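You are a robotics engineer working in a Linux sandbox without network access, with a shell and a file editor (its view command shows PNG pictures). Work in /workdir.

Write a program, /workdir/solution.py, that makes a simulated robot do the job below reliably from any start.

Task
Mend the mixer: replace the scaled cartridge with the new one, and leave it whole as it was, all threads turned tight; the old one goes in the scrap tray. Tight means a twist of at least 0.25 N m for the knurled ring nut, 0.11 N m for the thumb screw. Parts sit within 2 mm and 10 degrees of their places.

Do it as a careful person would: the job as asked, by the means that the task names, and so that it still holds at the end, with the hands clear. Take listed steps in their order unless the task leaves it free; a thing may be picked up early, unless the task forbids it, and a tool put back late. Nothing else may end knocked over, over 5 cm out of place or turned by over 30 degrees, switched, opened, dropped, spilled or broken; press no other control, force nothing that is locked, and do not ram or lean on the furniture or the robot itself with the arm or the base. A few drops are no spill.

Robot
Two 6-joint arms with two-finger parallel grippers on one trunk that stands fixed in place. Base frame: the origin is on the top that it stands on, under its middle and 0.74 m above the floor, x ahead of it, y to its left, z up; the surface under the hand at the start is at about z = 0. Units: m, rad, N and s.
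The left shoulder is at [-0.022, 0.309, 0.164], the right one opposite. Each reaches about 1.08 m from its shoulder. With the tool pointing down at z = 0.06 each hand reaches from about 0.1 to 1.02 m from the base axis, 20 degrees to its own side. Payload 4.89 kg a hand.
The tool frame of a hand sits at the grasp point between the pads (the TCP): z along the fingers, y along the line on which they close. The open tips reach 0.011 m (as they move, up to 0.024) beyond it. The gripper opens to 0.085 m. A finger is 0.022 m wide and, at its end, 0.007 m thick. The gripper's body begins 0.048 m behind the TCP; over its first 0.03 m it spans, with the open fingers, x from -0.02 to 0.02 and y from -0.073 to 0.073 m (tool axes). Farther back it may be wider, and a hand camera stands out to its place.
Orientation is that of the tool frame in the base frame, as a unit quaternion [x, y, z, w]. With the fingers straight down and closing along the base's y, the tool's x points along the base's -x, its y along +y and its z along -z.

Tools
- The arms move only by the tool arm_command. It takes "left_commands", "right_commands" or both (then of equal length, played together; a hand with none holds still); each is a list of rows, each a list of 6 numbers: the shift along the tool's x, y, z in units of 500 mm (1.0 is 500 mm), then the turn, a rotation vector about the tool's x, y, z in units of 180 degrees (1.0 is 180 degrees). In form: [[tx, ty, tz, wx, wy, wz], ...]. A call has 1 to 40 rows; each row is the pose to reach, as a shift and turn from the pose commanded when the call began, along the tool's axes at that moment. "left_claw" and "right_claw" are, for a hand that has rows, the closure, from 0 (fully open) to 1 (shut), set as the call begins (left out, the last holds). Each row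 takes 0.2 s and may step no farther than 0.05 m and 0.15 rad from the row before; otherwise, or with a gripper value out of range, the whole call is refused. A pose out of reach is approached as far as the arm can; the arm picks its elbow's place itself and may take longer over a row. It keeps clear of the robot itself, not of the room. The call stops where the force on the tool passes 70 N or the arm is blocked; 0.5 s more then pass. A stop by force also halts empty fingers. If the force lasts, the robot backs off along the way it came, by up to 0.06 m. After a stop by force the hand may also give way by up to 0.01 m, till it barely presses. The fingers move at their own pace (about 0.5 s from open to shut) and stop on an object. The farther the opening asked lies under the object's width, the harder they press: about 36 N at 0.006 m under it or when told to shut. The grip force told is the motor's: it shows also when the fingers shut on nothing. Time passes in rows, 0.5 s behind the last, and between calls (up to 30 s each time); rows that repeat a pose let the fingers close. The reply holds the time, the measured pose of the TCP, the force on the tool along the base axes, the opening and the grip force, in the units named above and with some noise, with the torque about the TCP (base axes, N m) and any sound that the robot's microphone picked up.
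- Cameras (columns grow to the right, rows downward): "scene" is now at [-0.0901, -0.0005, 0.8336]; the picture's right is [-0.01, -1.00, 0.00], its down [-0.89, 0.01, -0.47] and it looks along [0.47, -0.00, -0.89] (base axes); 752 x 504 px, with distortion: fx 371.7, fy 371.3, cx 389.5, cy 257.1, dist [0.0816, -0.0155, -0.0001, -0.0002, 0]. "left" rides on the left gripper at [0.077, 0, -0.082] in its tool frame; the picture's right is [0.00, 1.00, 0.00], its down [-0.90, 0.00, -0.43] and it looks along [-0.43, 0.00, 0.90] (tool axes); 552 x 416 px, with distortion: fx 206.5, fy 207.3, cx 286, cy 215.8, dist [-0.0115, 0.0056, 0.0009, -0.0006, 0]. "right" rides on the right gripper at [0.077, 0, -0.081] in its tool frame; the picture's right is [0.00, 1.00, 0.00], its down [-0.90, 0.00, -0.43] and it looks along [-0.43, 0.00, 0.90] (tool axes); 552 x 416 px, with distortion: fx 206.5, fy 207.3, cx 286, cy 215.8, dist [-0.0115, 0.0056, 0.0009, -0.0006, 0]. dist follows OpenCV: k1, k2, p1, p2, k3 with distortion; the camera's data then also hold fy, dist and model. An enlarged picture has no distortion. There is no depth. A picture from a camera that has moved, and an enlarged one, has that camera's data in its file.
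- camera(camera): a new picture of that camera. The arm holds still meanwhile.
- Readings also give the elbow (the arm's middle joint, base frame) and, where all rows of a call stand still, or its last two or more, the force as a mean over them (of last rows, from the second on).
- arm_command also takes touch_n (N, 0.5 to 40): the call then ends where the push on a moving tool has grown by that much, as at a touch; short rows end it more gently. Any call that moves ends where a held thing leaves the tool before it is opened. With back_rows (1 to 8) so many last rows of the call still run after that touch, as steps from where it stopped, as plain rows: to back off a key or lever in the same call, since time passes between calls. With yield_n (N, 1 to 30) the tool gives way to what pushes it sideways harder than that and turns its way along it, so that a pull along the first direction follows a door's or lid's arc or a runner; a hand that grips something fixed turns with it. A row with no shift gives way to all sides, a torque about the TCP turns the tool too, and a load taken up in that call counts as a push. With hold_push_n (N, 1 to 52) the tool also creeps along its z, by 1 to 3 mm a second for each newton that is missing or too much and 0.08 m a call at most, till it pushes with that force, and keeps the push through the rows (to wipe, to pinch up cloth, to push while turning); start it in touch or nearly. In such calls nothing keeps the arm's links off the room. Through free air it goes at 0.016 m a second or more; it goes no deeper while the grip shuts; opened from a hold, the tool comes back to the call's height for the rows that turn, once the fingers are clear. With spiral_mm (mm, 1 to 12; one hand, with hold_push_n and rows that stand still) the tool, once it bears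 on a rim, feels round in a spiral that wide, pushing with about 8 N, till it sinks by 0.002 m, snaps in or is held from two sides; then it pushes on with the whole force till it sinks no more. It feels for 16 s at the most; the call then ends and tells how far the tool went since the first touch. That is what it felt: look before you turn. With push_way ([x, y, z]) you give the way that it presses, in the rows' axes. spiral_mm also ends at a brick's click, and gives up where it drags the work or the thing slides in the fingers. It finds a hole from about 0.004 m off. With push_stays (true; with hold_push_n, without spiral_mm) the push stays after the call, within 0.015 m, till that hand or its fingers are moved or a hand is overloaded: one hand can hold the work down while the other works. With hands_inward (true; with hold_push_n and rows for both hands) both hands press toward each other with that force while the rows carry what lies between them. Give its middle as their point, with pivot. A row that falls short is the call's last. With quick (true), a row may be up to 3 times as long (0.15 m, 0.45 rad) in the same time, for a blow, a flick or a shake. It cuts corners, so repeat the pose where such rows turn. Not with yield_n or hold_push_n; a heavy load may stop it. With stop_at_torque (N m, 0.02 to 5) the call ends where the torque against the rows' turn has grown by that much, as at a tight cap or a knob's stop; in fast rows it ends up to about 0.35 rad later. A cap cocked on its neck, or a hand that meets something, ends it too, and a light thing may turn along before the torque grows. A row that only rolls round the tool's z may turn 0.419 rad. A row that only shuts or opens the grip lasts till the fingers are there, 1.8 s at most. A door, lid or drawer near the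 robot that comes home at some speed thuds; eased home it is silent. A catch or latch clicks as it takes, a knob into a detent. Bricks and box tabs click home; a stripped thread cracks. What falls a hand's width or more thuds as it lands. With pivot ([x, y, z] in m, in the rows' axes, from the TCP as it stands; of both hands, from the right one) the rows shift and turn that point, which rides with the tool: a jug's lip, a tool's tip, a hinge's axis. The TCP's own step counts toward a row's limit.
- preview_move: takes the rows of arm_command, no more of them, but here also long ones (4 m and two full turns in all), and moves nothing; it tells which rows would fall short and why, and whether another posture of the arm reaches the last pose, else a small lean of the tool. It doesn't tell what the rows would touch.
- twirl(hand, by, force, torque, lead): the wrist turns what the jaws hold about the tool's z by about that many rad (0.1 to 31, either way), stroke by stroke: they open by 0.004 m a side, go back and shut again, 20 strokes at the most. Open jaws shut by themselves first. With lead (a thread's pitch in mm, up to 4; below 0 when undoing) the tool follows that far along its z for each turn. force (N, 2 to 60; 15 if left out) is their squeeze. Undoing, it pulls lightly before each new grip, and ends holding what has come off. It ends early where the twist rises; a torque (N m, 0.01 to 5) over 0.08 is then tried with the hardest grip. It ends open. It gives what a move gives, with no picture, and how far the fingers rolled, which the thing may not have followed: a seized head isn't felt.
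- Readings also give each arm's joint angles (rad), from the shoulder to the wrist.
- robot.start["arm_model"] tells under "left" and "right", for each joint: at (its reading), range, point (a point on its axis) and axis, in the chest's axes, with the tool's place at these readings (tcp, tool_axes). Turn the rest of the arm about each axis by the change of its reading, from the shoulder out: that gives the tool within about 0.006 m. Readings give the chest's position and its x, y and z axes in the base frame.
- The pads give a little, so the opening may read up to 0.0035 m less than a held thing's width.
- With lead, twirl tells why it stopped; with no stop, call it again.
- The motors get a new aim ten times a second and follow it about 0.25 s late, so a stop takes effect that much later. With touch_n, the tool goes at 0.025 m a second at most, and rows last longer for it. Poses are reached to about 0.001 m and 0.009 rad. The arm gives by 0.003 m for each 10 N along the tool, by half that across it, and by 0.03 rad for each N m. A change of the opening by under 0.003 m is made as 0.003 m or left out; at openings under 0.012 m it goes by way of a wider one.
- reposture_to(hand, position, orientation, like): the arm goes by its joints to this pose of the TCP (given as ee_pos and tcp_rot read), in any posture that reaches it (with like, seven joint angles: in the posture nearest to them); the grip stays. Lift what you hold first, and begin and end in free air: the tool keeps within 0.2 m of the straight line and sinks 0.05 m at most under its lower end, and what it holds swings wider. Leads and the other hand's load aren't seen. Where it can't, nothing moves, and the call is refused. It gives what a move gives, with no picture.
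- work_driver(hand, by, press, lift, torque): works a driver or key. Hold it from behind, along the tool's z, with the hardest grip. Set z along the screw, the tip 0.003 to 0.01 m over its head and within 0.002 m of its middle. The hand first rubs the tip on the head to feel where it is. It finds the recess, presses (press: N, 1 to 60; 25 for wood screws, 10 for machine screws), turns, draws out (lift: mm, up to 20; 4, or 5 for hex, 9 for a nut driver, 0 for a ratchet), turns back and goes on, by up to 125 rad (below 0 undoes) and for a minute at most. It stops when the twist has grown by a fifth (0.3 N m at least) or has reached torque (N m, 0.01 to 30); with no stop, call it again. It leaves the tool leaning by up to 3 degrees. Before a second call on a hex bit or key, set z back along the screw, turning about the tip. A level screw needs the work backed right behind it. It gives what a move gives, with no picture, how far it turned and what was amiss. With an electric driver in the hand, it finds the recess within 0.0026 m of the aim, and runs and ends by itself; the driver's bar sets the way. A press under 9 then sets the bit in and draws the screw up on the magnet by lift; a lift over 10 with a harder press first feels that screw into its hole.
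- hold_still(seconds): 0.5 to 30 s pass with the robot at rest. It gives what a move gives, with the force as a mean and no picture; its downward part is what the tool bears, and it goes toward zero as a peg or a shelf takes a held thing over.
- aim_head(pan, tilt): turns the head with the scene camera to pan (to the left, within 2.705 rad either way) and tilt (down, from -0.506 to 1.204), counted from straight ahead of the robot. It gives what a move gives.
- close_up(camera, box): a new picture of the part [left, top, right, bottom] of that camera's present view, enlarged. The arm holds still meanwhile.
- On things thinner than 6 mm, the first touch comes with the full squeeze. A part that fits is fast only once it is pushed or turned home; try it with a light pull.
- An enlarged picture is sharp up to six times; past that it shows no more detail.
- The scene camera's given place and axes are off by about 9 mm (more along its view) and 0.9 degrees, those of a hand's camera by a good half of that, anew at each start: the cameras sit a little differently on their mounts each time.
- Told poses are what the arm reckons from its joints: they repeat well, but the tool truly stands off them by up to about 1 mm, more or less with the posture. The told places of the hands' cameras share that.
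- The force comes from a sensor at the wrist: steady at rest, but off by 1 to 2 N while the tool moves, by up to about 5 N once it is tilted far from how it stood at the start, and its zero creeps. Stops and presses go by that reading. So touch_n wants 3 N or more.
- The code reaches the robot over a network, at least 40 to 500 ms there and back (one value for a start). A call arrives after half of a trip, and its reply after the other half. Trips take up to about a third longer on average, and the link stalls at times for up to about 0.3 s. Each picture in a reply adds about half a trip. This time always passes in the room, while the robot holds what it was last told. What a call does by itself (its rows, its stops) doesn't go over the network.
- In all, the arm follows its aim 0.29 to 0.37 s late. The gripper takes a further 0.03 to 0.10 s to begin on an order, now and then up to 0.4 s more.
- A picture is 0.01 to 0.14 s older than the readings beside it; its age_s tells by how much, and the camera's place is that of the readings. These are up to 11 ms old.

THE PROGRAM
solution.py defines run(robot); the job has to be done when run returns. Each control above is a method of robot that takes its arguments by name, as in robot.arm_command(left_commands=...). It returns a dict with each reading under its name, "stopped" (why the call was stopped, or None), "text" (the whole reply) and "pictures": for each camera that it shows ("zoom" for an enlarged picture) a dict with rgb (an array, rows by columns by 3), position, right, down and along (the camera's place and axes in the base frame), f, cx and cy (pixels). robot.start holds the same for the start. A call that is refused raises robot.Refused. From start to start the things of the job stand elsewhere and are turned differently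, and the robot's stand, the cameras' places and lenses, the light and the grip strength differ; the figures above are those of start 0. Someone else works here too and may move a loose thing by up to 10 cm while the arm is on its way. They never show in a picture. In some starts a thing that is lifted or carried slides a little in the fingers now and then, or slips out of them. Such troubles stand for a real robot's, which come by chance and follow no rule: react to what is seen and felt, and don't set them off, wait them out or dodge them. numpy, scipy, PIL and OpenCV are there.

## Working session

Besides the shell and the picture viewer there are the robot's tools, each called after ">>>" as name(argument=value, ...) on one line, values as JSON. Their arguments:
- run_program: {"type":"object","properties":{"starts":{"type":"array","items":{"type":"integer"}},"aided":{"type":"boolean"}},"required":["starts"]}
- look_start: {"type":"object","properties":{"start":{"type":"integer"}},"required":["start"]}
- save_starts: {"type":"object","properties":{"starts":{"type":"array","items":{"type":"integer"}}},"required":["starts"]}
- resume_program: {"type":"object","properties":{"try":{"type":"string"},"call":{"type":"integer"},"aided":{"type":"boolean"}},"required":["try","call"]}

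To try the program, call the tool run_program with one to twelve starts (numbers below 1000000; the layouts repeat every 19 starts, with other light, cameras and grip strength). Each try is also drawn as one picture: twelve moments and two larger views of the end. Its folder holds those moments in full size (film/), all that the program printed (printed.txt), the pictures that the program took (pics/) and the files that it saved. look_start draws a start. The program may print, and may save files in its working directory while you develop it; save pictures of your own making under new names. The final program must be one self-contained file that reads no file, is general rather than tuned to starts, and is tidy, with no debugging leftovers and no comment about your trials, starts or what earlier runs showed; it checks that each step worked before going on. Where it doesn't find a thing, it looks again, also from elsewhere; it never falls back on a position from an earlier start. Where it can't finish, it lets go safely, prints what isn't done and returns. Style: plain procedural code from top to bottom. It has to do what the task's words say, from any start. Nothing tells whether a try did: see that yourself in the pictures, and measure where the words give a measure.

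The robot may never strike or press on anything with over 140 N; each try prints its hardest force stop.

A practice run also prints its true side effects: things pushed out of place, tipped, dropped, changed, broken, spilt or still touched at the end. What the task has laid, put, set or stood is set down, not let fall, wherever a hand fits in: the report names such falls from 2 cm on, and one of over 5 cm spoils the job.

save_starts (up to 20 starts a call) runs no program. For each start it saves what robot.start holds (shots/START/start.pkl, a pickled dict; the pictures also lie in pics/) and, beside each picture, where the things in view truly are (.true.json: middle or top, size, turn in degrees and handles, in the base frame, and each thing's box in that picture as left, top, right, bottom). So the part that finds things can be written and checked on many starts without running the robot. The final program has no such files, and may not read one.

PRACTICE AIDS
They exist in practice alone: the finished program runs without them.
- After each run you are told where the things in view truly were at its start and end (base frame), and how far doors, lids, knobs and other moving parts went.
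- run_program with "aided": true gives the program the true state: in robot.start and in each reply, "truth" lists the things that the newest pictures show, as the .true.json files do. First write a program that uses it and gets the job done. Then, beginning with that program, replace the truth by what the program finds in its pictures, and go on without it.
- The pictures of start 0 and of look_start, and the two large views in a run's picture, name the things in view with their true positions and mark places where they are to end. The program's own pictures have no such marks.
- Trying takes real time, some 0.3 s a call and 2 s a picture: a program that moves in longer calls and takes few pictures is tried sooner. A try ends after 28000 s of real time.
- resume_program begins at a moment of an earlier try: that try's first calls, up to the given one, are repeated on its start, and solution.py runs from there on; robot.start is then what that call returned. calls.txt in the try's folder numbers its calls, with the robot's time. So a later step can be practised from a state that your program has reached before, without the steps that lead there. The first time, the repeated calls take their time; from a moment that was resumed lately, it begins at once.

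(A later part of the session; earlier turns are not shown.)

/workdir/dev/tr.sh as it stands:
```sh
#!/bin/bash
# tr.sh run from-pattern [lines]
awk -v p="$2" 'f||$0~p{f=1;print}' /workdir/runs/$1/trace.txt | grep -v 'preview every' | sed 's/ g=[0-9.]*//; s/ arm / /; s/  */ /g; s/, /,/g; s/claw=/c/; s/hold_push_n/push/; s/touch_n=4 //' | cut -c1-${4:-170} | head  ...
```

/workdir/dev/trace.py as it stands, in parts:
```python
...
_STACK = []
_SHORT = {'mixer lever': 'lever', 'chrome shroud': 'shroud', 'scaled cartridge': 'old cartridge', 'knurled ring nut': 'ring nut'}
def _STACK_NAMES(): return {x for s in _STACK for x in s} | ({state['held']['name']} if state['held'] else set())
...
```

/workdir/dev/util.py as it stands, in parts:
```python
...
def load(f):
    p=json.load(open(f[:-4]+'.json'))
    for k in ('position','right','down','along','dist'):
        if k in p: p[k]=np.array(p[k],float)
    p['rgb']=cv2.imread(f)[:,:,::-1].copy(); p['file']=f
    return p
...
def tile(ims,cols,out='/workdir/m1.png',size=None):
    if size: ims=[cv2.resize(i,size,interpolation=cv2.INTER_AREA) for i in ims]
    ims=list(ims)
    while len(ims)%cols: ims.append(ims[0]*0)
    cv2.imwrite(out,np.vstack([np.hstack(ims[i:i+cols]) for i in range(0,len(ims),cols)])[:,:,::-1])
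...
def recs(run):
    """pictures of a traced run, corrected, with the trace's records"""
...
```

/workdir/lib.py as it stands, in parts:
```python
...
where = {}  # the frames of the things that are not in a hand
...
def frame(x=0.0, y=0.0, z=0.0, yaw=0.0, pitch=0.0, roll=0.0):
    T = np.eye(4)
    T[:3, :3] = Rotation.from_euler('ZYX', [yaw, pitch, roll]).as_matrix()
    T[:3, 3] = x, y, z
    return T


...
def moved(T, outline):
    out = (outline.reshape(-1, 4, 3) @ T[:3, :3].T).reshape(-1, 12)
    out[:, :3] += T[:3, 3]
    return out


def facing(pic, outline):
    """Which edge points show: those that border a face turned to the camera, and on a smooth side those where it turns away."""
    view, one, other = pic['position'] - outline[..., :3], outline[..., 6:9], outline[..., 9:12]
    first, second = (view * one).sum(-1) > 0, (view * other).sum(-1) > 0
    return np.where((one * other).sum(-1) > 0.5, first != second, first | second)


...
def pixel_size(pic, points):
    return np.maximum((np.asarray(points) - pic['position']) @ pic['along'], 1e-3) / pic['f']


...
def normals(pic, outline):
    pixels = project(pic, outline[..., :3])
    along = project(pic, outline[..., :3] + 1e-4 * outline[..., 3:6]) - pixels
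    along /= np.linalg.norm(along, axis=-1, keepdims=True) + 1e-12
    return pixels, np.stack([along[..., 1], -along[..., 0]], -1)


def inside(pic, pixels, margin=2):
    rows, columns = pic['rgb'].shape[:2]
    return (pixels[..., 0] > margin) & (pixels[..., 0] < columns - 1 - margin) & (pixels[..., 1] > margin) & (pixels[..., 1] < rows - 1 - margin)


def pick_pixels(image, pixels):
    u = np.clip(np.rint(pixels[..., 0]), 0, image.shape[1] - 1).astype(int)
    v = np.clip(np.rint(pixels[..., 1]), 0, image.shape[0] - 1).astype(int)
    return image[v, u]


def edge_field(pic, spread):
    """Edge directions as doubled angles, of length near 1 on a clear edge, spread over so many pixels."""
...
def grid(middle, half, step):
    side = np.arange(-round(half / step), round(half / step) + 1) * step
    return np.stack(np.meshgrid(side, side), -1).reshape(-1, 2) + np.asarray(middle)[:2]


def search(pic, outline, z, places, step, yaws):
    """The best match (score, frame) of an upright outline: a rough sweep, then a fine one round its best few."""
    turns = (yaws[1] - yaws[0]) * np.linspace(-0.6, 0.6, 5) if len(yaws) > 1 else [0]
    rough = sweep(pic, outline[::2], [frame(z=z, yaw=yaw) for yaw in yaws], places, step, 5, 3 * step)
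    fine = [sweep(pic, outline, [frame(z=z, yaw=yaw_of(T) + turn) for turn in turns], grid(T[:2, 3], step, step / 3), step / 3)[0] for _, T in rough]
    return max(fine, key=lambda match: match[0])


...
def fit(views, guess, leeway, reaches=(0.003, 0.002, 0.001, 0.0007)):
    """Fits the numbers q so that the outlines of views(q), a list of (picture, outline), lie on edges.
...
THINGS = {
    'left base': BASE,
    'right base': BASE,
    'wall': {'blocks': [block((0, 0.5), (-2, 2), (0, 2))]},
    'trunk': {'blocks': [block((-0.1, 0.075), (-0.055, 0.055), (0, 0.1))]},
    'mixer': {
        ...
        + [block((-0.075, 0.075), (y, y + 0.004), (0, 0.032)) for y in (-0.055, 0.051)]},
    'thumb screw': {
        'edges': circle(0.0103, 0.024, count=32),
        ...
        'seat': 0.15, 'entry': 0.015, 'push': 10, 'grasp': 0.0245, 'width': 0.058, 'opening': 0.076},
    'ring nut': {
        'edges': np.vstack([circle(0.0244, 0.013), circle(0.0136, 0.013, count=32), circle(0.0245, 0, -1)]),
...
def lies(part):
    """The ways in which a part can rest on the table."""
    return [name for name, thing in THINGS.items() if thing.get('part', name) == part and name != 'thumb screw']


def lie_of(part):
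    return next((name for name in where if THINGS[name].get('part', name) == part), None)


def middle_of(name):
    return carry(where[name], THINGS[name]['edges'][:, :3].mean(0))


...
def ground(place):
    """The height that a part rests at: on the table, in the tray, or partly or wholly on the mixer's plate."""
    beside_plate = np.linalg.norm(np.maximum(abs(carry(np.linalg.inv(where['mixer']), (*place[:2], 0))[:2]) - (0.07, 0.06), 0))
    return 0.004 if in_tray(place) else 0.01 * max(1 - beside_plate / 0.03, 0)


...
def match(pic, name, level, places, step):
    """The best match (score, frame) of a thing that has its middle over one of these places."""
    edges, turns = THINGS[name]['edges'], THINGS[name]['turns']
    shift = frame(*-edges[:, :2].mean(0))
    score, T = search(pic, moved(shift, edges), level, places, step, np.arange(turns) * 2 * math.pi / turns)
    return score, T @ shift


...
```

View /workdir/runs/030_start103/film.png

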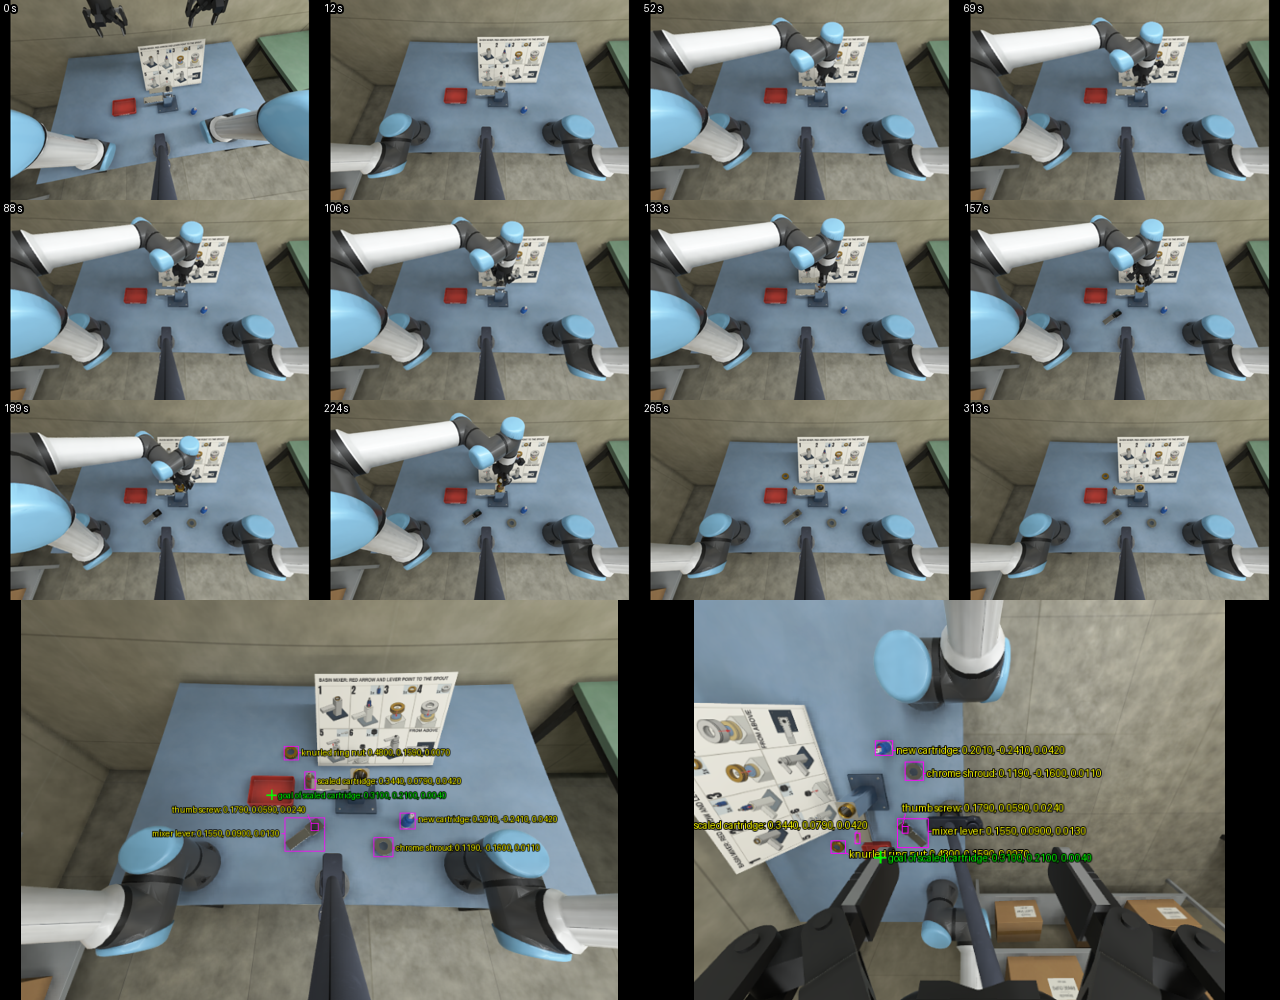

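```bash
cd /workdir; dev/tr.sh 030_start104 'DROP new' 60 200; echo; dev/tr.sh 030_start106 'DROP old' 75 200
```

```text
DROP new cartridge <[ 295.9 -180.2 182.1] yaw 89.5 tilt 0.1> [('slide_on','left','new cartridge')]
 #129 t=312.3 n=3 c0.6 p=[ 295.8 -179.9 257.6] y=143.6 F=[0.2,0.1,-0.2] Tz=0.0 w=0.0344 heard: thud
 SETBACK in slide_on the new cartridge slipped out of the fingers
 #130 t=313.7 n=2 c0.454 p=[ 295.8 -179.8 257.6] y=143.6 F=[0.0,-0.5,0.0] Tz=0.01 w=0.0464 
 #131 t=315.2 n=3 p=[ 295.7 -179.8 287.6] y=143.6 F=[-0.1,-0.4,0.2] Tz=-0.01 w=0.0464 
 #132 t=317.1 n=5 c0.412 p=[ 295.6 -179.8 275.7] y=143.6 F=[-0.1,1.8,0.5] Tz=0.0 w=0.0504 
measure_on_mixer left new cartridge
 #133 close_up left new cartridge:[ 407 -137 17]y176t90
 -> fit ([-0.0001 -0.0001 0.0017 0.0069 -0.0025 0.0021],0.5034) 
 -> measure_on_mixer <[-0.1 -0.1 1.7] yaw 90.4 tilt 0.2> 
take_from_mixer new cartridge
 #134 t=320.4 n=10 c0.412 p=[ 295.8 -179.8 229.8] y=-171.3 F=[-0.7,-0.4,-0.2] Tz=0.0 w=0.0504 
 #135 t=323.4 n=11 p=[ 296. -180. 190.2] y=-171.3 F=[-0.6,-0.1,0.0] Tz=-0.01 w=0.0504 
 #136 t=325.1 n=2 c1.0 p=[ 296. -180. 190.3] y=-171.3 F=[-0.5,0.3,0.3] Tz=0.0 w=0.0 
 #137 t=326.8 n=2 c0.412 p=[ 296. -180. 190.2] y=-171.3 F=[-0.8,0.3,0.0] Tz=0.0 w=0.0496 
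 #138 t=328.4 n=4 p=[ 295.7 -180.1 230.5] y=-171.3 F=[-0.4,0.7,-0.5] Tz=-0.02 w=0.0496 
 SETBACK in take_from_mixer the fingers did not get the new cartridge
 #139 t=329.7 n=2 c0.275 p=[ 295.8 -180.1 230.4] y=-171.3 F=[-0.2,0.3,-0.6] Tz=-0.02 w=0.0616 
 #140 t=331.1 n=3 p=[ 295.8 -180.1 260.3] y=-171.3 F=[-0.5,-0.6,-0.2] Tz=-0.01 w=0.0616 
 #141 t=333.0 n=5 c0.412 p=[ 295.6 -180.2 274.9] y=-171.3 F=[-0.9,0.6,0.2] Tz=-0.02 w=0.0496 
measure_on_mixer left new cartridge
 #142 close_up left new cartridge:[ 407 -137 17]y176t90
 -> fit ([-0. -0. 0.0028 -0.001 -0.0013 0.0032],0.5731) 
 -> measure_on_mixer <[-0. -0. 2.8] yaw 89.9 tilt 0.2> 
take_from_mixer new cartridge
 #143 t=335.4 n=5 c0.412 p=[ 295.7 -179.3 230.9] y=-170.8 F=[-0.3,0.0,-0.8] Tz=-0.01 w=0.0496 
 #144 t=338.4 n=11 p=[ 295.6 -180.5 191.9] y=-171.3 F=[0.0,0.2,0.2] Tz=0.01 w=0.0496 
 #145 t=339.9 n=2 c1.0 p=[ 295.6 -180.5 192. ] y=-171.3 F=[0.0,-0.1,-0.2] Tz=0.01 w=0.0 
 #146 t=341.5 n=2 c0.412 p=[ 295.5 -180.5 191.9] y=-171.3 F=[-0.2,0.2,-0.2] Tz=0.01 w=0.0504 
 #147 t=343.2 n=4 p=[ 295.5 -180.2 231.9] y=-171.3 F=[-0.4,-0.7,-1.2] Tz=-0.02 w=0.0504 
 SETBACK in take_from_mixer the fingers did not get the new cartridge
 #148 t=344.6 n=2 c0.266 p=[ 295.5 -180.2 231.8] y=-171.3 F=[-0.5,-0.1,-0.9] Tz=-0.01 w=0.0624 
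 #149 t=346.1 n=3 p=[ 295.2 -180.2 261.7] y=-171.3 F=[0.1,0.0,-0.1] Tz=-0.01 w=0.0624 
 #150 t=348.0 n=5 c0.412 p=[ 296.3 -180.4 275. ] y=-171.3 F=[0.2,0.7,-0.4] Tz=-0.01 w=0.0504 
measure_on_mixer left new cartridge
 #151 close_up left new cartridge:[ 407 -137 17]y176t90
 -> fit ([ 0. -0. 0.0027 0.0018 -0.0003 0.0016],0.5036) 
 -> measure_on_mixer <[ 0. -0. 2.7] yaw 90.1 tilt 0.1> 
take_from_mixer new cartridge
 #152 t=350.3 n=5 c0.412 p=[ 295.4 -179.2 231.6] y=-170.8 F=[0.7,-0.4,-0.1] Tz=0.02 w=0.0504 
 #153 t=353.4 n=11 p=[ 295.5 -180.5 191.1] y=-171.3 F=[-0.3,0.1,1.0] Tz=0.01 w=0.0504 
 #154 t=355.1 n=2 c1.0 p=[ 295.4 -180.5 191.1] y=-171.3 F=[-0.4,0.2,0.8] Tz=0.02 w=0.0 
 #155 t=356.7 n=2 c0.412 p=[ 295.4 -180.5 191.1] y=-171.3 F=[-0.6,0.3,1.1] Tz=0.01 w=0.0504 
 #156 t=358.4 n=4 p=[ 295.1 -180.1 231.1] y=-171.3 F=[0.0,0.5,0.0] Tz=-0.01 w=0.0504 
 SETBACK in take_from_mixer the fingers did not get the new cartridge
STEP get the hands clear
 #157 t=365.2 n=29 p=[-75.5 269.1 598.8] y=-89.8 F=[0.0,0.2,0.0] Tz=0.0 w=0.0504 

DROP old cartridge <[282. 282.3 121.3] yaw 59.9 tilt 0.5> [('set_down','left')]
 #117 t=289.9 n=3 c0.6 p=[268.2 309.6 126.6] y=7.0 F=[-0.6,0.5,0.2] Tz=0.01 w=0.0345 heard: thud
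 SETBACK in set_down the old cartridge slipped out of the fingers
 #118 t=291.4 n=2 c0.453 p=[268. 309.8 126.6] y=7.0 F=[-1.1,0.3,0.3] Tz=0.01 w=0.0465 
 #119 t=292.8 n=3 p=[267.9 309.6 156.4] y=7.0 F=[-0.6,0.2,-0.2] Tz=0.0 w=0.0465 
seek old cartridge
 #120 t=297.6 n=20 p=[-73.7 270.3 599.9] y=-90.3 F=[0.1,0.6,0.2] Tz=-0.02 w=0.0465 
 #121 camera scene scaled cartridge:[282 284 46]y-117t0
spot
 -> search (0.6022,<[ 38. -166. 0.] yaw -0.0 tilt 0.0>) 
 -> search (0.3895,<[286. -18. 0.] yaw -87.0 tilt 0.0>) 
 -> spot True old cartridge <[ 38. -166. 0.] yaw -0.0 tilt 0.0>
hover left
 #123 t=319.9 n=29 c0.0 p=[ 39.3 -166.9 160.9] y=42.3 F=[0.2,0.2,0.6] Tz=0.01 w=0.0853 
 -> hover True 
measure left old cartridge
 #124 close_up left scaled cartridge:[282 284 46]y-117t0
 -> search (0.2733,<[ 32. -182. 0.] yaw -0.0 tilt 0.0>) 
 -> search (0.2766,<[ 32. -182. 0.] yaw 67.8 tilt 0.0>) 
 -> fit ([-0.0004 -0.0008 0. 0.1146 -0. -0. ],0.3583) 
 -> search (0.2221,<[ 24. -180. 0.] yaw -26.0 tilt 0.0>) 
 -> fit ([-0.0002 0.0008 0. -0.0206 0. -0. ],0.2712) 
 -> measure False 
spot
 -> search (0.4391,<[ 248. -228. 0.] yaw -0.0 tilt 0.0>) 
 -> search (0.3895,<[286. -18. 0.] yaw -87.0 tilt 0.0>) 
 -> spot True old cartridge <[ 248. -228. 0.] yaw -0.0 tilt 0.0>
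hover left
 #126 t=340.5 n=11 c0.0 p=[ 248.2 -228. 160.7] y=90.4 F=[-0.4,-0.3,0.2] Tz=-0.01 w=0.0853 
 -> hover True 
measure left old cartridge
 #127 close_up left scaled cartridge:[282 284 46]y-117t0
 -> search (0.2127,<[ 260. -255. 0.] yaw -0.0 tilt 0.0>) 
 -> search (0.2252,<[ 258. -255. 0.] yaw 18.0 tilt 0.0>) 
 -> fit ([-0.0001 0.0006 0. -0.0876 0. -0. ],0.4173) 
 -> search (0.1755,<[ 242. -243. 0.] yaw 26.0 tilt 0.0>) 
 -> fit ([-0.0001 -0.0002 -0. 0.0386 0. 0. ],0.2875) 
 -> measure True old cartridge <[ 257.8 -254.5 0. ] yaw 103.0 tilt 0.0>
take_from_table left old cartridge
 #129 t=345.1 n=5 c0.412 p=[ 257.8 -254.5 121.9] y=90.5 F=[-0.1,-0.1,0.5] Tz=0.02 w=0.0505 
measure left old cartridge
 #130 close_up left scaled cartridge:[282 284 46]y-117t0
 -> search (0.1433,<[ 266.8 -260.5 0. ] yaw -0.0 tilt 0.0>) 
 -> search (0.2085,<[ 269.8 -263.5 0. ] yaw 48.0 tilt 0.0>) 
 -> fit ([ 0. 0.0005 0. 0.0083 0. -0. ],0.3880) 
 -> search (0.2057,<[ 276.8 -248.5 0. ] yaw 180.0 tilt 0.0>) 
 -> fit ([-0.0004 0.0009 -0. -0.0638 -0. -0. ],0.3504) 
 -> measure True old cartridge <[ 269.4 -263.1 0. ] yaw 48.5 tilt 0.0>
 #132 t=349.6 n=5 c0.412 p=[ 269.8 -263.6 122.4] y=90.5 F=[-0.4,0.4,-0.1] Tz=0.01 w=0.0505 
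measure left old cartridge
 #133 close_up left scaled cartridge:[282 284 46]y-117t0
 -> search (0.2572,<[ 267.4 -264.1 0. ] yaw -0.0 tilt 0.0>) 
 -> search (0.2621,<[ 267.4 -264.1 0. ] yaw 87.6 tilt 0.0>) 
 -> fit ([ 0.0003 -0.0001 -0. 0.0288 -0. -0. ],0.3879) 
 -> search (0.2316,<[ 248.4 -256.1 0. ] yaw 27.0 tilt 0.0>) 
 -> fit ([ 0.0002 -0.0001 0. -0.0096 0. 0. ],0.3346) 
 -> measure True old cartridge <[ 267.4 -263.8 -0. ] yaw 89.2 tilt 0.0>
 #135 t=355.8 n=12 p=[ 266.8 -263.5 77.8] y=90.5 F=[-0.2,0.3,0.6] Tz=0.02 w=0.0505 
 #136 t=357.6 n=2 c1.0 p=[ 266.7 -263.5 77.8] y=90.4 F=[-0.3,0.3,0.8] Tz=0.02 w=0.0 
 #137 t=359.2 n=2 c0.412 p=[ 266.8 -263.5 77.8] y=90.5 F=[-0.2,0.1,0.8] Tz=0.03 w=0.0505 
 #138 t=360.8 n=4 p=[ 266.6 -263.2 117.6] y=90.4 F=[-1.0,0.2,-0.3] Tz=-0.02 w=0.0505 
 SETBACK in take_from_table the fingers did not get the old cartridge
 #139 t=362.3 n=2 c0.265 p=[ 266.7 -263.2 117.5] y=90.4 F=[-0.8,-0.1,-0.3] Tz=-0.01 w=0.0625 
 #140 t=363.7 n=3 p=[ 266.7 -263.4 148.3] y=90.4 F=[-0.2,0.1,-0.4] Tz=-0.02 w=0.0625 
seek old cartridge
 #141 t=371.2 n=32 p=[-62.1 248.2 576.4] y=-82.7 F=[-0.1,-0.2,-0.7] Tz=0.0 w=0.0625 
 #142 t=372.9 n=4 p=[-73.9 269.6 599.9] y=-89.5 F=[0.2,-0.1,-0.6] Tz=0.0 w=0.0625 
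 #143 camera scene scaled cartridge:[282 284 46]y-117t0
spot
 -> search (0.6043,<[ 38. -166. 0.] yaw -0.0 tilt 0.0>) 
 -> search (0.3928,<[286. -18. 0.] yaw -87.0 tilt 0.0>) 
 -> spot True old cartridge <[ 38. -166. 0.] yaw -0.0 tilt 0.0>
hover left
 #145 t=395.6 n=29 c0.0 p=[ 36.3 -166.4 160.1] y=41.9 F=[0.5,0.1,-0.4] Tz=-0.02 w=0.0853 
 -> hover True 
```

```bash
cd /workdir; cat > dev/e17.py <<'EOF'
import sys; sys.path.insert(0,'/workdir/dev')
from util import *
ims=[]
for run,ns in (('030_start104',[133]),('030_start106',[124,127]),('030_start101',[147]),('029_start0',[135,200]),):
    for r in recs(run):
        if r['n'] in ns: ims.append(r['raw']['rgb'])
for run in ('029_start0','029_start2','029_start16'):
    for r in recs(run):
        if r['caller'] and r['caller'][0]=='measure' and 'old' in r['caller'][2]: ims.append(r['raw']['rgb'])
print(len(ims),ims[0].shape)
tile(ims,3,size=(552,416))
EOF
python3 dev/e17.py; grep -h -A5 "^measure left old" runs/029*/trace.txt | cut -c1-150
```

```text
9 (417, 552, 3)
measure left old cartridge
  #119 close_up left scaled cartridge:[260 154  46]y29t0
   -> search (0.4428, <[259.5 153.9   4. ] yaw -0.0 tilt 0.0>) 
   -> search (0.5636, <[259.5 153.9   4. ] yaw 32.4 tilt 0.0>) 
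   -> fit ([-0.0003  0.0004  0.0015 -0.0687 -0.0038 -0.0036], 0.8503) 
   -> search (0.2842, <[239.5 160.9   4. ] yaw 180.0 tilt 0.0>) 
--
measure left old cartridge
  #118 close_up left scaled cartridge:[249 152  46]y27t0
   -> search (0.4395, <[248.7 152.1   4. ] yaw -0.0 tilt 0.0>) 
   -> search (0.5594, <[248.7 152.1   4. ] yaw 28.2 tilt 0.0>) 
   -> fit ([-0.0004  0.0002  0.0013 -0.0295 -0.0053 -0.0057], 0.8589) 
   -> search (0.2264, <[243.7 122.1   4. ] yaw -170.0 tilt 0.0>) 
--
measure left old cartridge
  #119 close_up left scaled cartridge:[194 229  46]y90t0
   -> search (0.5474, <[194.  228.2   4. ] yaw -0.0 tilt 0.0>) 
   -> search (0.5474, <[194.  228.2   4. ] yaw -0.0 tilt 0.0>) 
   -> fit ([ 0.0004 -0.0002  0.0014 -0.0041  0.0026  0.0082], 0.8134) 
   -> search (0.3330, <[204.  206.2   4. ] yaw 180.0 tilt 0.0>) 
```

View /workdir/m1.png

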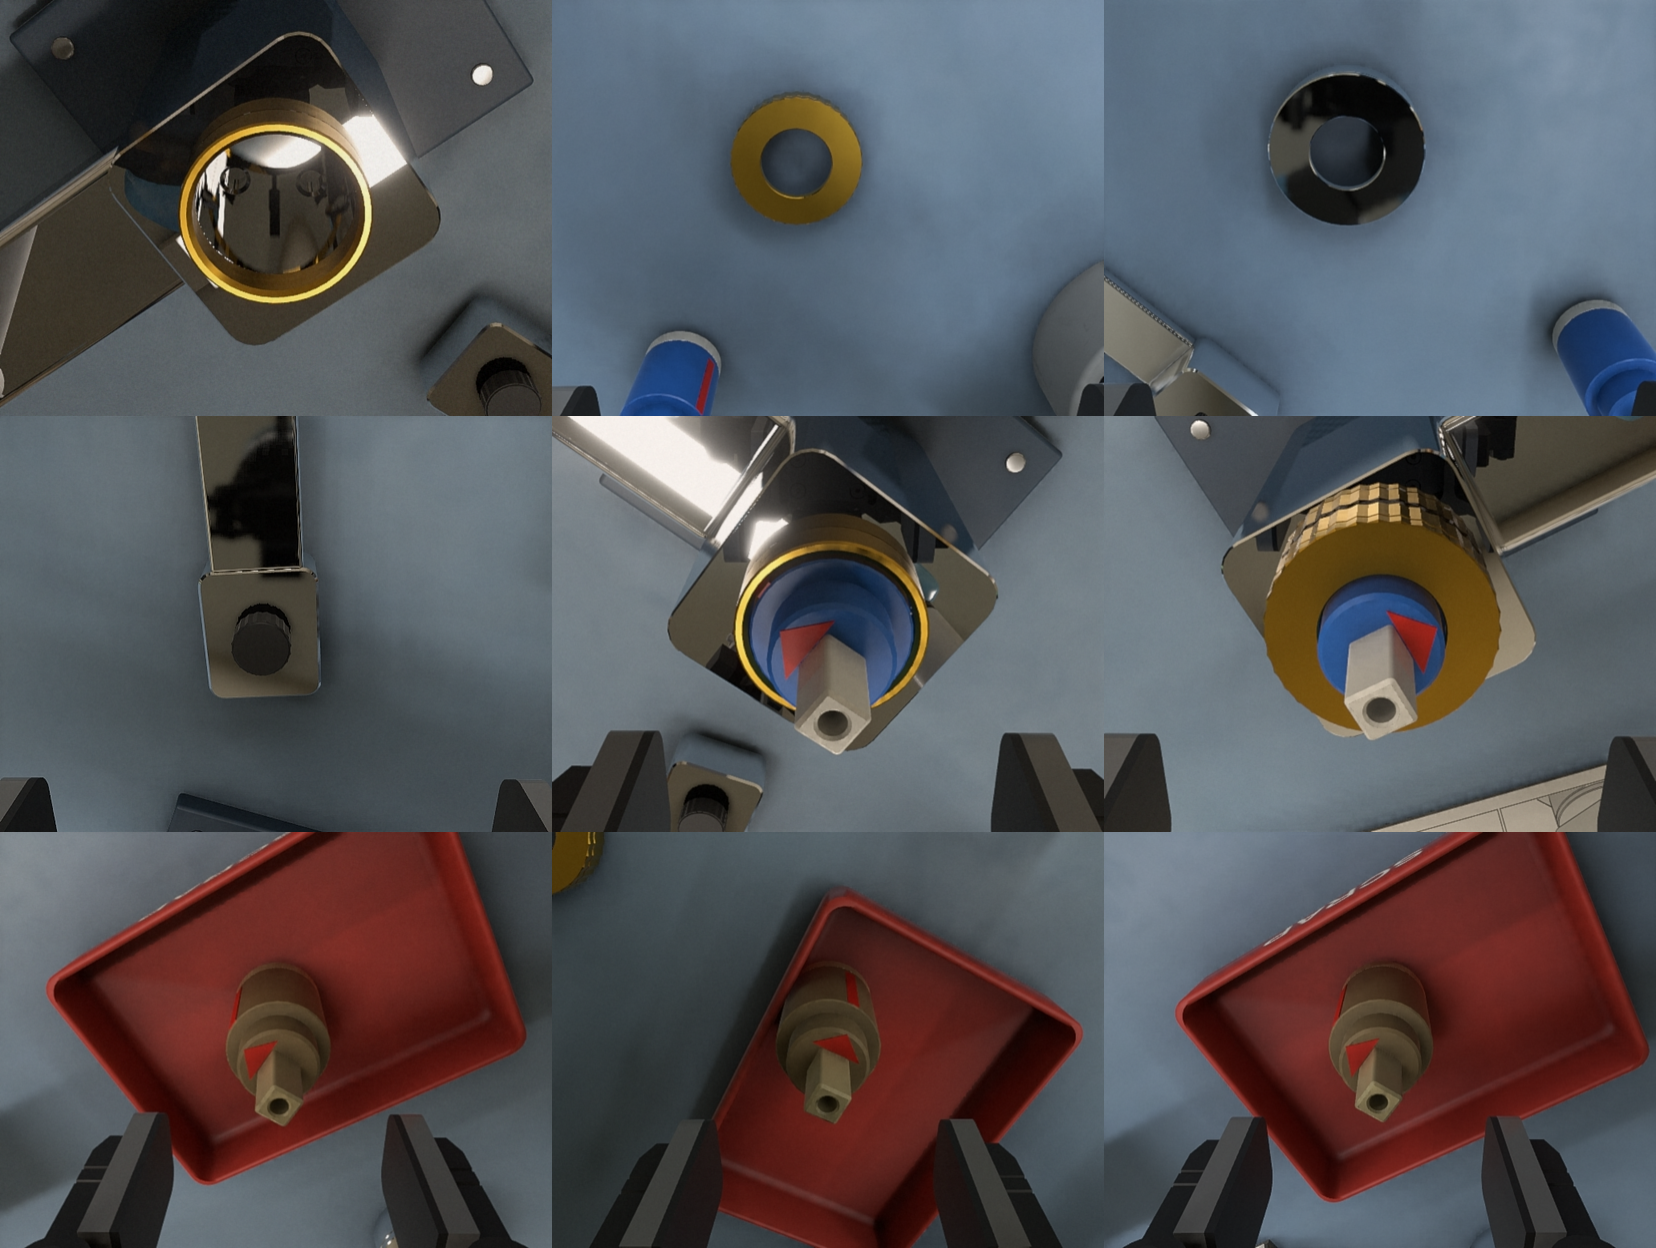

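```bash
cd /workdir; nproc; free -g | head -2; cat > dev/e18.py <<'EOF'
import sys,os; os.environ['OMP_NUM_THREADS']='1'; os.environ['OPENBLAS_NUM_THREADS']='1'; sys.path.insert(0,'/workdir/dev')
from util import *
import lib; from lib import *
from multiprocessing import Pool
cv2.setNumThreads(1)
NAME={'mixer lever':'lever','chrome shroud':'shroud','knurled ring nut':'ring nut','thumb screw':'thumb screw','scaled cartridge':'old cartridge','new cartridge':'new cartridge'}
def orient(pic,edges,step):
    field=edge_field(pic,max(1.0,step/np.median(pixel_size(pic,edges[:,:3]))))
    shown=facing(pic,edges); px,ac=normals(pic,edges)
    m=(pick_pixels(field,px)*(ac[:,0]-1j*ac[:,1])**2).real
    return (m*shown*inside(pic,px)).sum()/shown.sum()
def job(a):
    run,n,part=a
    r=[r for r in R[run] if r['n']==n][0]; pic=r['pic']
    where.clear(); where.update(r['where'])
    middle=middle_of(lie_of(r['caller'][2])); level=ground(middle)
    leeway = [0.003, 0.003, 0.004, 0.3, 0.1, 0.1] if level else [0.003, 0.003, 0.0003, 0.3, 0.001, 0.001]
    out=[]
    there=min(((math.dist((t.get('centre') or t.get('top'))[:2],middle[:2]),NAME[k],t.get('tilt')) for k,t in r['true'].items() if k in NAME and k!='thumb screw'),default=(1,None,0))
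    for name in lies(part):
        edges=THINGS[name]['edges']
        s,T=match(pic,name,level,grid(middle,0.027,0.003),0.003)
        if name.endswith('cartridge'): s,T=search(pic, edges, level, grid(T[:2, 3], 0.003, 0.003), 0.003, np.radians(np.arange(0, 90, 6)))
        q,share=fit(lambda q: [(pic, moved(T @ frame(*q), edges))], [0] * 6, leeway, (0.002, 0.001, 0.001, 0.0007, 0.0005))
        E=moved(T@frame(*q),edges)
        out.append((run,n,there,part,name,s,share,orient(pic,E,0.001),orient(pic,E,0.0005)))
    return out
runs=[os.path.basename(d) for d in sorted(glob.glob('runs/029*')+glob.glob('runs/030*'))]
R={run:recs(run) for run in runs}
jobs=[]
for run in runs:
    for r in R[run]:
        if r['caller'] and r['caller'][0]=='measure':
            for part in ('lever','shroud','ring nut','old cartridge','thumb screw'): jobs.append((run,r['n'],part))
print(len(jobs))
import time;t=time.time()
with Pool(os.cpu_count()) as p: out=sum(p.map(job,jobs,1),[])
pickle.dump(out,open('/tmp/e18.pkl','wb')); print(time.time()-t)
EOF
timeout 570 python3 dev/e18.py
```

```text
2
               total        used        free      shared  buff/cache   available
Mem:               3           0           3           0           0           3
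455
550.0760409832001
```

```bash
cd /workdir; cat > dev/e19.py <<'EOF'
import pickle,numpy as np,collections
out=pickle.load(open('/tmp/e18.pkl','rb'))
g=collections.defaultdict(list)
for o in out: g[o[0],o[1],o[3]].append(o)
T=collections.defaultdict(list);F=collections.defaultdict(list)
for (run,n,part),os in g.items():
    d,there,tilt=os[0][2]
    true=d<0.035 and (there==part or (part=='old cartridge' and there=='new cartridge'))
    b=max(os,key=lambda o:o[7])
    if true: T[part].append((round(b[7],2),round(b[6],2),round(b[8],2),b[4],max(os,key=lambda o:o[6])[4]==b[4],there,tilt,run[-3:],n, round(sorted(o[7] for o in os)[-2],2)))
    else: F[part].append((round(b[7],2),round(max(o[6] for o in os),2),round(b[8],2),b[4],there if d<0.035 else None))
for p in F:
    print(p)
    for t in sorted(T[p])[:7]: print('  T',*t)
    for t in sorted(T[p]):
        if t[6] and t[6]>10 or not t[4]: print('  T*',*t)
    for t in sorted(F[p])[::-1][:6]: print('  F',*t)
EOF
python3 dev/e19.py
```

```text
lever
  T 0.57 0.7 0.62 lever True lever 0 101 147 0.52
  T 0.59 0.75 0.64 lever upside down True lever 0 102 241 0.58
  T 0.6 0.46 0.62 lever upside down False lever 180 106 66 0.55
  T 0.63 0.81 0.7 lever True lever 0 rt0 233 0.34
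  T 0.64 0.69 0.69 lever True lever 0 102 245 0.47
  T 0.65 0.72 0.68 lever upside down False lever 0 102 248 0.64
  T 0.65 0.73 0.69 lever upside down True lever 0 102 251 0.63
  T* 0.6 0.46 0.62 lever upside down False lever 180 106 66 0.55
  T* 0.65 0.72 0.68 lever upside down False lever 0 102 248 0.64
  T* 0.71 0.69 0.76 lever False lever 0 t16 194 0.7
  T* 0.71 0.78 0.74 lever upside down False lever 0 105 325 0.69
  F 0.54 0.93 0.57 lever on its left old cartridge
  F 0.53 0.51 0.53 lever upside down old cartridge
  F 0.51 0.65 0.54 lever None
  F 0.49 0.59 0.51 lever upside down old cartridge
  F 0.46 0.49 0.48 lever upside down old cartridge
  F 0.45 0.47 0.47 lever upside down old cartridge
shroud
  T 0.58 0.79 0.65 shroud True shroud 0 106 218 0.34
  T 0.6 0.78 0.67 shroud True shroud 0 106 133 0.48
  T 0.6 0.78 0.67 shroud True shroud 0 106 188 0.46
  T 0.62 0.77 0.7 shroud True shroud 0 106 215 0.43
  T 0.62 0.78 0.69 shroud True shroud 0 106 185 0.46
  T 0.62 0.78 0.7 shroud True shroud 0 106 130 0.44
  T 0.62 0.79 0.7 shroud True shroud 0 106 152 0.44
  F 0.52 0.71 0.54 shroud on edge old cartridge
  F 0.49 0.55 0.48 shroud on edge lever
  F 0.48 0.48 0.49 shroud upside down ring nut
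  F 0.48 0.46 0.49 shroud upside down ring nut
  F 0.47 0.5 0.48 shroud upside down ring nut
  F 0.47 0.47 0.48 shroud upside down ring nut
ring nut
  T 0.62 0.68 0.62 ring nut on edge True ring nut 90 105 242 0.32
  T 0.64 0.7 0.65 ring nut on edge True ring nut 90 105 245 0.31
  T 0.74 0.64 0.76 ring nut upside down True ring nut 180 105 219 0.65
  T 0.74 0.75 0.73 ring nut True ring nut 180 105 113 0.74
  T 0.75 0.61 0.75 ring nut upside down True ring nut 180 105 195 0.5
  T 0.75 0.64 0.75 ring nut upside down True ring nut 180 105 222 0.51
  T 0.75 0.65 0.76 ring nut upside down True ring nut 180 105 201 0.5
  T* 0.62 0.68 0.62 ring nut on edge True ring nut 90 105 242 0.32
  T* 0.64 0.7 0.65 ring nut on edge True ring nut 90 105 245 0.31
  T* 0.74 0.64 0.76 ring nut upside down True ring nut 180 105 219 0.65
  T* 0.74 0.75 0.73 ring nut True ring nut 180 105 113 0.74
  T* 0.75 0.61 0.75 ring nut upside down True ring nut 180 105 195 0.5
  T* 0.75 0.64 0.75 ring nut upside down True ring nut 180 105 222 0.51
  T* 0.75 0.65 0.76 ring nut upside down True ring nut 180 105 201 0.5
  T* 0.75 0.69 0.77 ring nut upside down False ring nut 180 105 216 0.73
  T* 0.75 0.75 0.78 ring nut upside down True ring nut 180 105 181 0.57
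  T* 0.76 0.8 0.8 ring nut upside down True ring nut 180 105 198 0.64
  F 0.47 0.53 0.46 ring nut on edge lever
  F 0.43 0.52 0.45 ring nut on edge lever
  F 0.42 1.13 0.41 ring nut on edge old cartridge
  F 0.41 0.6 0.44 ring nut on edge lever
  F 0.41 0.53 0.42 ring nut on edge lever
  F 0.4 0.47 0.45 ring nut shroud
thumb screw
  F 0.48 0.63 0.5 thumb screw on edge lever
  F 0.48 0.52 0.48 thumb screw lying ring nut
  F 0.46 0.57 0.46 thumb screw upside down ring nut
  F 0.44 0.57 0.45 thumb screw lying ring nut
  F 0.44 0.46 0.44 thumb screw lying ring nut
  F 0.43 0.63 0.44 thumb screw lying ring nut
old cartridge
  T 0.56 0.8 0.63 old cartridge True new cartridge 0 105 140 0.19
  T 0.56 0.8 0.63 old cartridge True new cartridge 0 t16 122 0.17
  T 0.56 0.82 0.64 old cartridge True new cartridge 0 104 122 0.16
  T 0.56 0.83 0.64 old cartridge True old cartridge 0 rt2 119 0.31
  T 0.57 0.81 0.63 old cartridge True new cartridge 0 105 143 0.2
  T 0.57 0.82 0.63 old cartridge True new cartridge 0 105 162 0.16
  T 0.58 0.84 0.67 old cartridge True new cartridge 0 rt0 122 0.17
  F 0.61 0.81 0.67 old cartridge None
  F 0.46 0.47 0.41 old cartridge ring nut
  F 0.44 0.48 0.39 old cartridge ring nut
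  F 0.39 0.57 0.41 old cartridge lying lever
  F 0.39 0.56 0.41 old cartridge lying lever
  F 0.37 0.46 0.32 old cartridge ring nut
```

```bash
cd /workdir; cat > dev/show.py <<'EOF'
import sys; sys.path.insert(0,'/workdir/dev')
from util import *
# show.py cols run:n,n,n run:n ...
ims=[]
for a in sys.argv[2:]:
    run,ns=a.split(':'); ns=[int(n) for n in ns.split(',')]
    R={r['n']:r for r in recs(run)}
    for n in ns:
        im=cv2.resize(R[n]['raw']['rgb'],(552,416),interpolation=cv2.INTER_AREA); cv2.putText(im,f'{run}:{n}',(5,20),0,0.6,(255,255,0),1); ims.append(im)
tile(ims,int(sys.argv[1]))
EOF
python3 dev/show.py 3 030_start105:113,181,198,216,242,245 030_start106:66 030_start102:248,251; grep -n "DROP\|SETBACK\|-> measure \|STEP\|^seek" runs/030_start105/trace.txt | cut -c1-140
```

```text
1:STEP find the mixer, the scrap tray and the new cartridge
33:STEP undo the thumb screw
71:STEP take off the lever
101:STEP take off the shroud
121:DROP shroud <[369.2  90.5 157.8] yaw 43.0 tilt 0.1> [('set_down', 'left')]
123:  SETBACK in set_down the shroud slipped out of the fingers
126:seek shroud
146:   -> measure True shroud <[370.1  95.1   0. ] yaw -0.7 tilt 0.0>
147:STEP take off the ring nut
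184:DROP ring nut <[ 219.7 -109.6  236.6] yaw 82.2 tilt 0.4> [('set_down', 'left')]
186:  SETBACK in set_down the ring nut slipped out of the fingers
189:seek ring nut
209:   -> measure True ring nut <[303.8  -0.2   0. ] yaw -0.1 tilt 0.0>
210:STEP put the old cartridge in the scrap tray
217:DROP old cartridge <[ 195.2 -130.   135.4] yaw 89.4 tilt 0.0> [('take_from_mixer', 'old cartridge')]
219:  SETBACK in take_from_mixer the old cartridge slipped out of the fingers
259:   -> measure True old cartridge <[207.6 152.8   5.4] yaw -158.1 tilt 0.5>
260:STEP fit the new cartridge
272:   -> measure True new cartridge <[ 213.3 -363.4    0.1] yaw -57.1 tilt 0.0>
282:   -> measure True new cartridge <[ 213.4 -363.6    0.1] yaw -55.9 tilt 0.0>
287:DROP new cartridge <[ 213.3 -363.3   12. ] yaw -55.9 tilt 0.1> [('take_from_table', 'left', 'new cartridge')]
289:  SETBACK in take_from_table the new cartridge slipped out of the fingers
292:seek new cartridge
318:   -> measure True new cartridge <[ 212.9 -363.8    0. ] yaw -61.2 tilt 0.0>
329:   -> measure True new cartridge <[ 213.4 -363.9    0.1] yaw -61.4 tilt 0.0>
357:STEP fit the ring nut and turn it tight
369:   -> measure True ring nut upside down <[301.5  -1.7   0.1] yaw -5.3 tilt 0.0>
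401:   -> measure True ring nut <[361.6 220.3   0.1] yaw -0.8 tilt 0.0>
412:   -> measure True ring nut upside down <[361.8 220.3   0.1] yaw -1.3 tilt 0.0>
423:   -> measure True ring nut upside down <[361.5 220.3   0.1] yaw 5.7 tilt 0.0>
435:DROP ring nut upside down <[360.4 235.8 121.9] yaw -54.3 tilt 29.4> [('set_down', 'left')]
437:  SETBACK in set_down the ring nut upside down slipped out of the fingers
440:seek ring nut
460:   -> measure True ring nut <[348.7 257.6   0. ] yaw -0.1 tilt 0.0>
472:   -> measure True ring nut upside down <[347.5 255.8   0.1] yaw 3.3 tilt 0.0>
483:   -> measure True ring nut upside down <[347.9 256.1   0.1] yaw -2.2 tilt 0.0>
521:   -> measure True ring nut on edge <[430.9 203.    0.1] yaw 74.7 tilt 0.0>
532:   -> measure True ring nut on edge <[430.5 202.4   0.1] yaw 75.3 tilt 0.0>
564:   -> measure True ring nut <[499.4 139.    0.1] yaw -0.8 tilt 0.0>
575:   -> measure True ring nut <[499.3 139.2   0.1] yaw -0.9 tilt 0.0>
619:STEP fit the shroud
631:   -> measure False 
632:seek shroud
653:   -> measure True shroud <[440.4 113.4   0. ] yaw -0.6 tilt 0.0>
664:   -> measure True shroud <[440.  113.9   0.1] yaw -0.8 tilt 0.0>
694:STEP fit the lever
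710:   -> measure True lever <[  41.8 -180.    -0. ] yaw -169.4 tilt 0.0>
736:STEP turn the thumb screw tight
772:STEP get the hands clear
```

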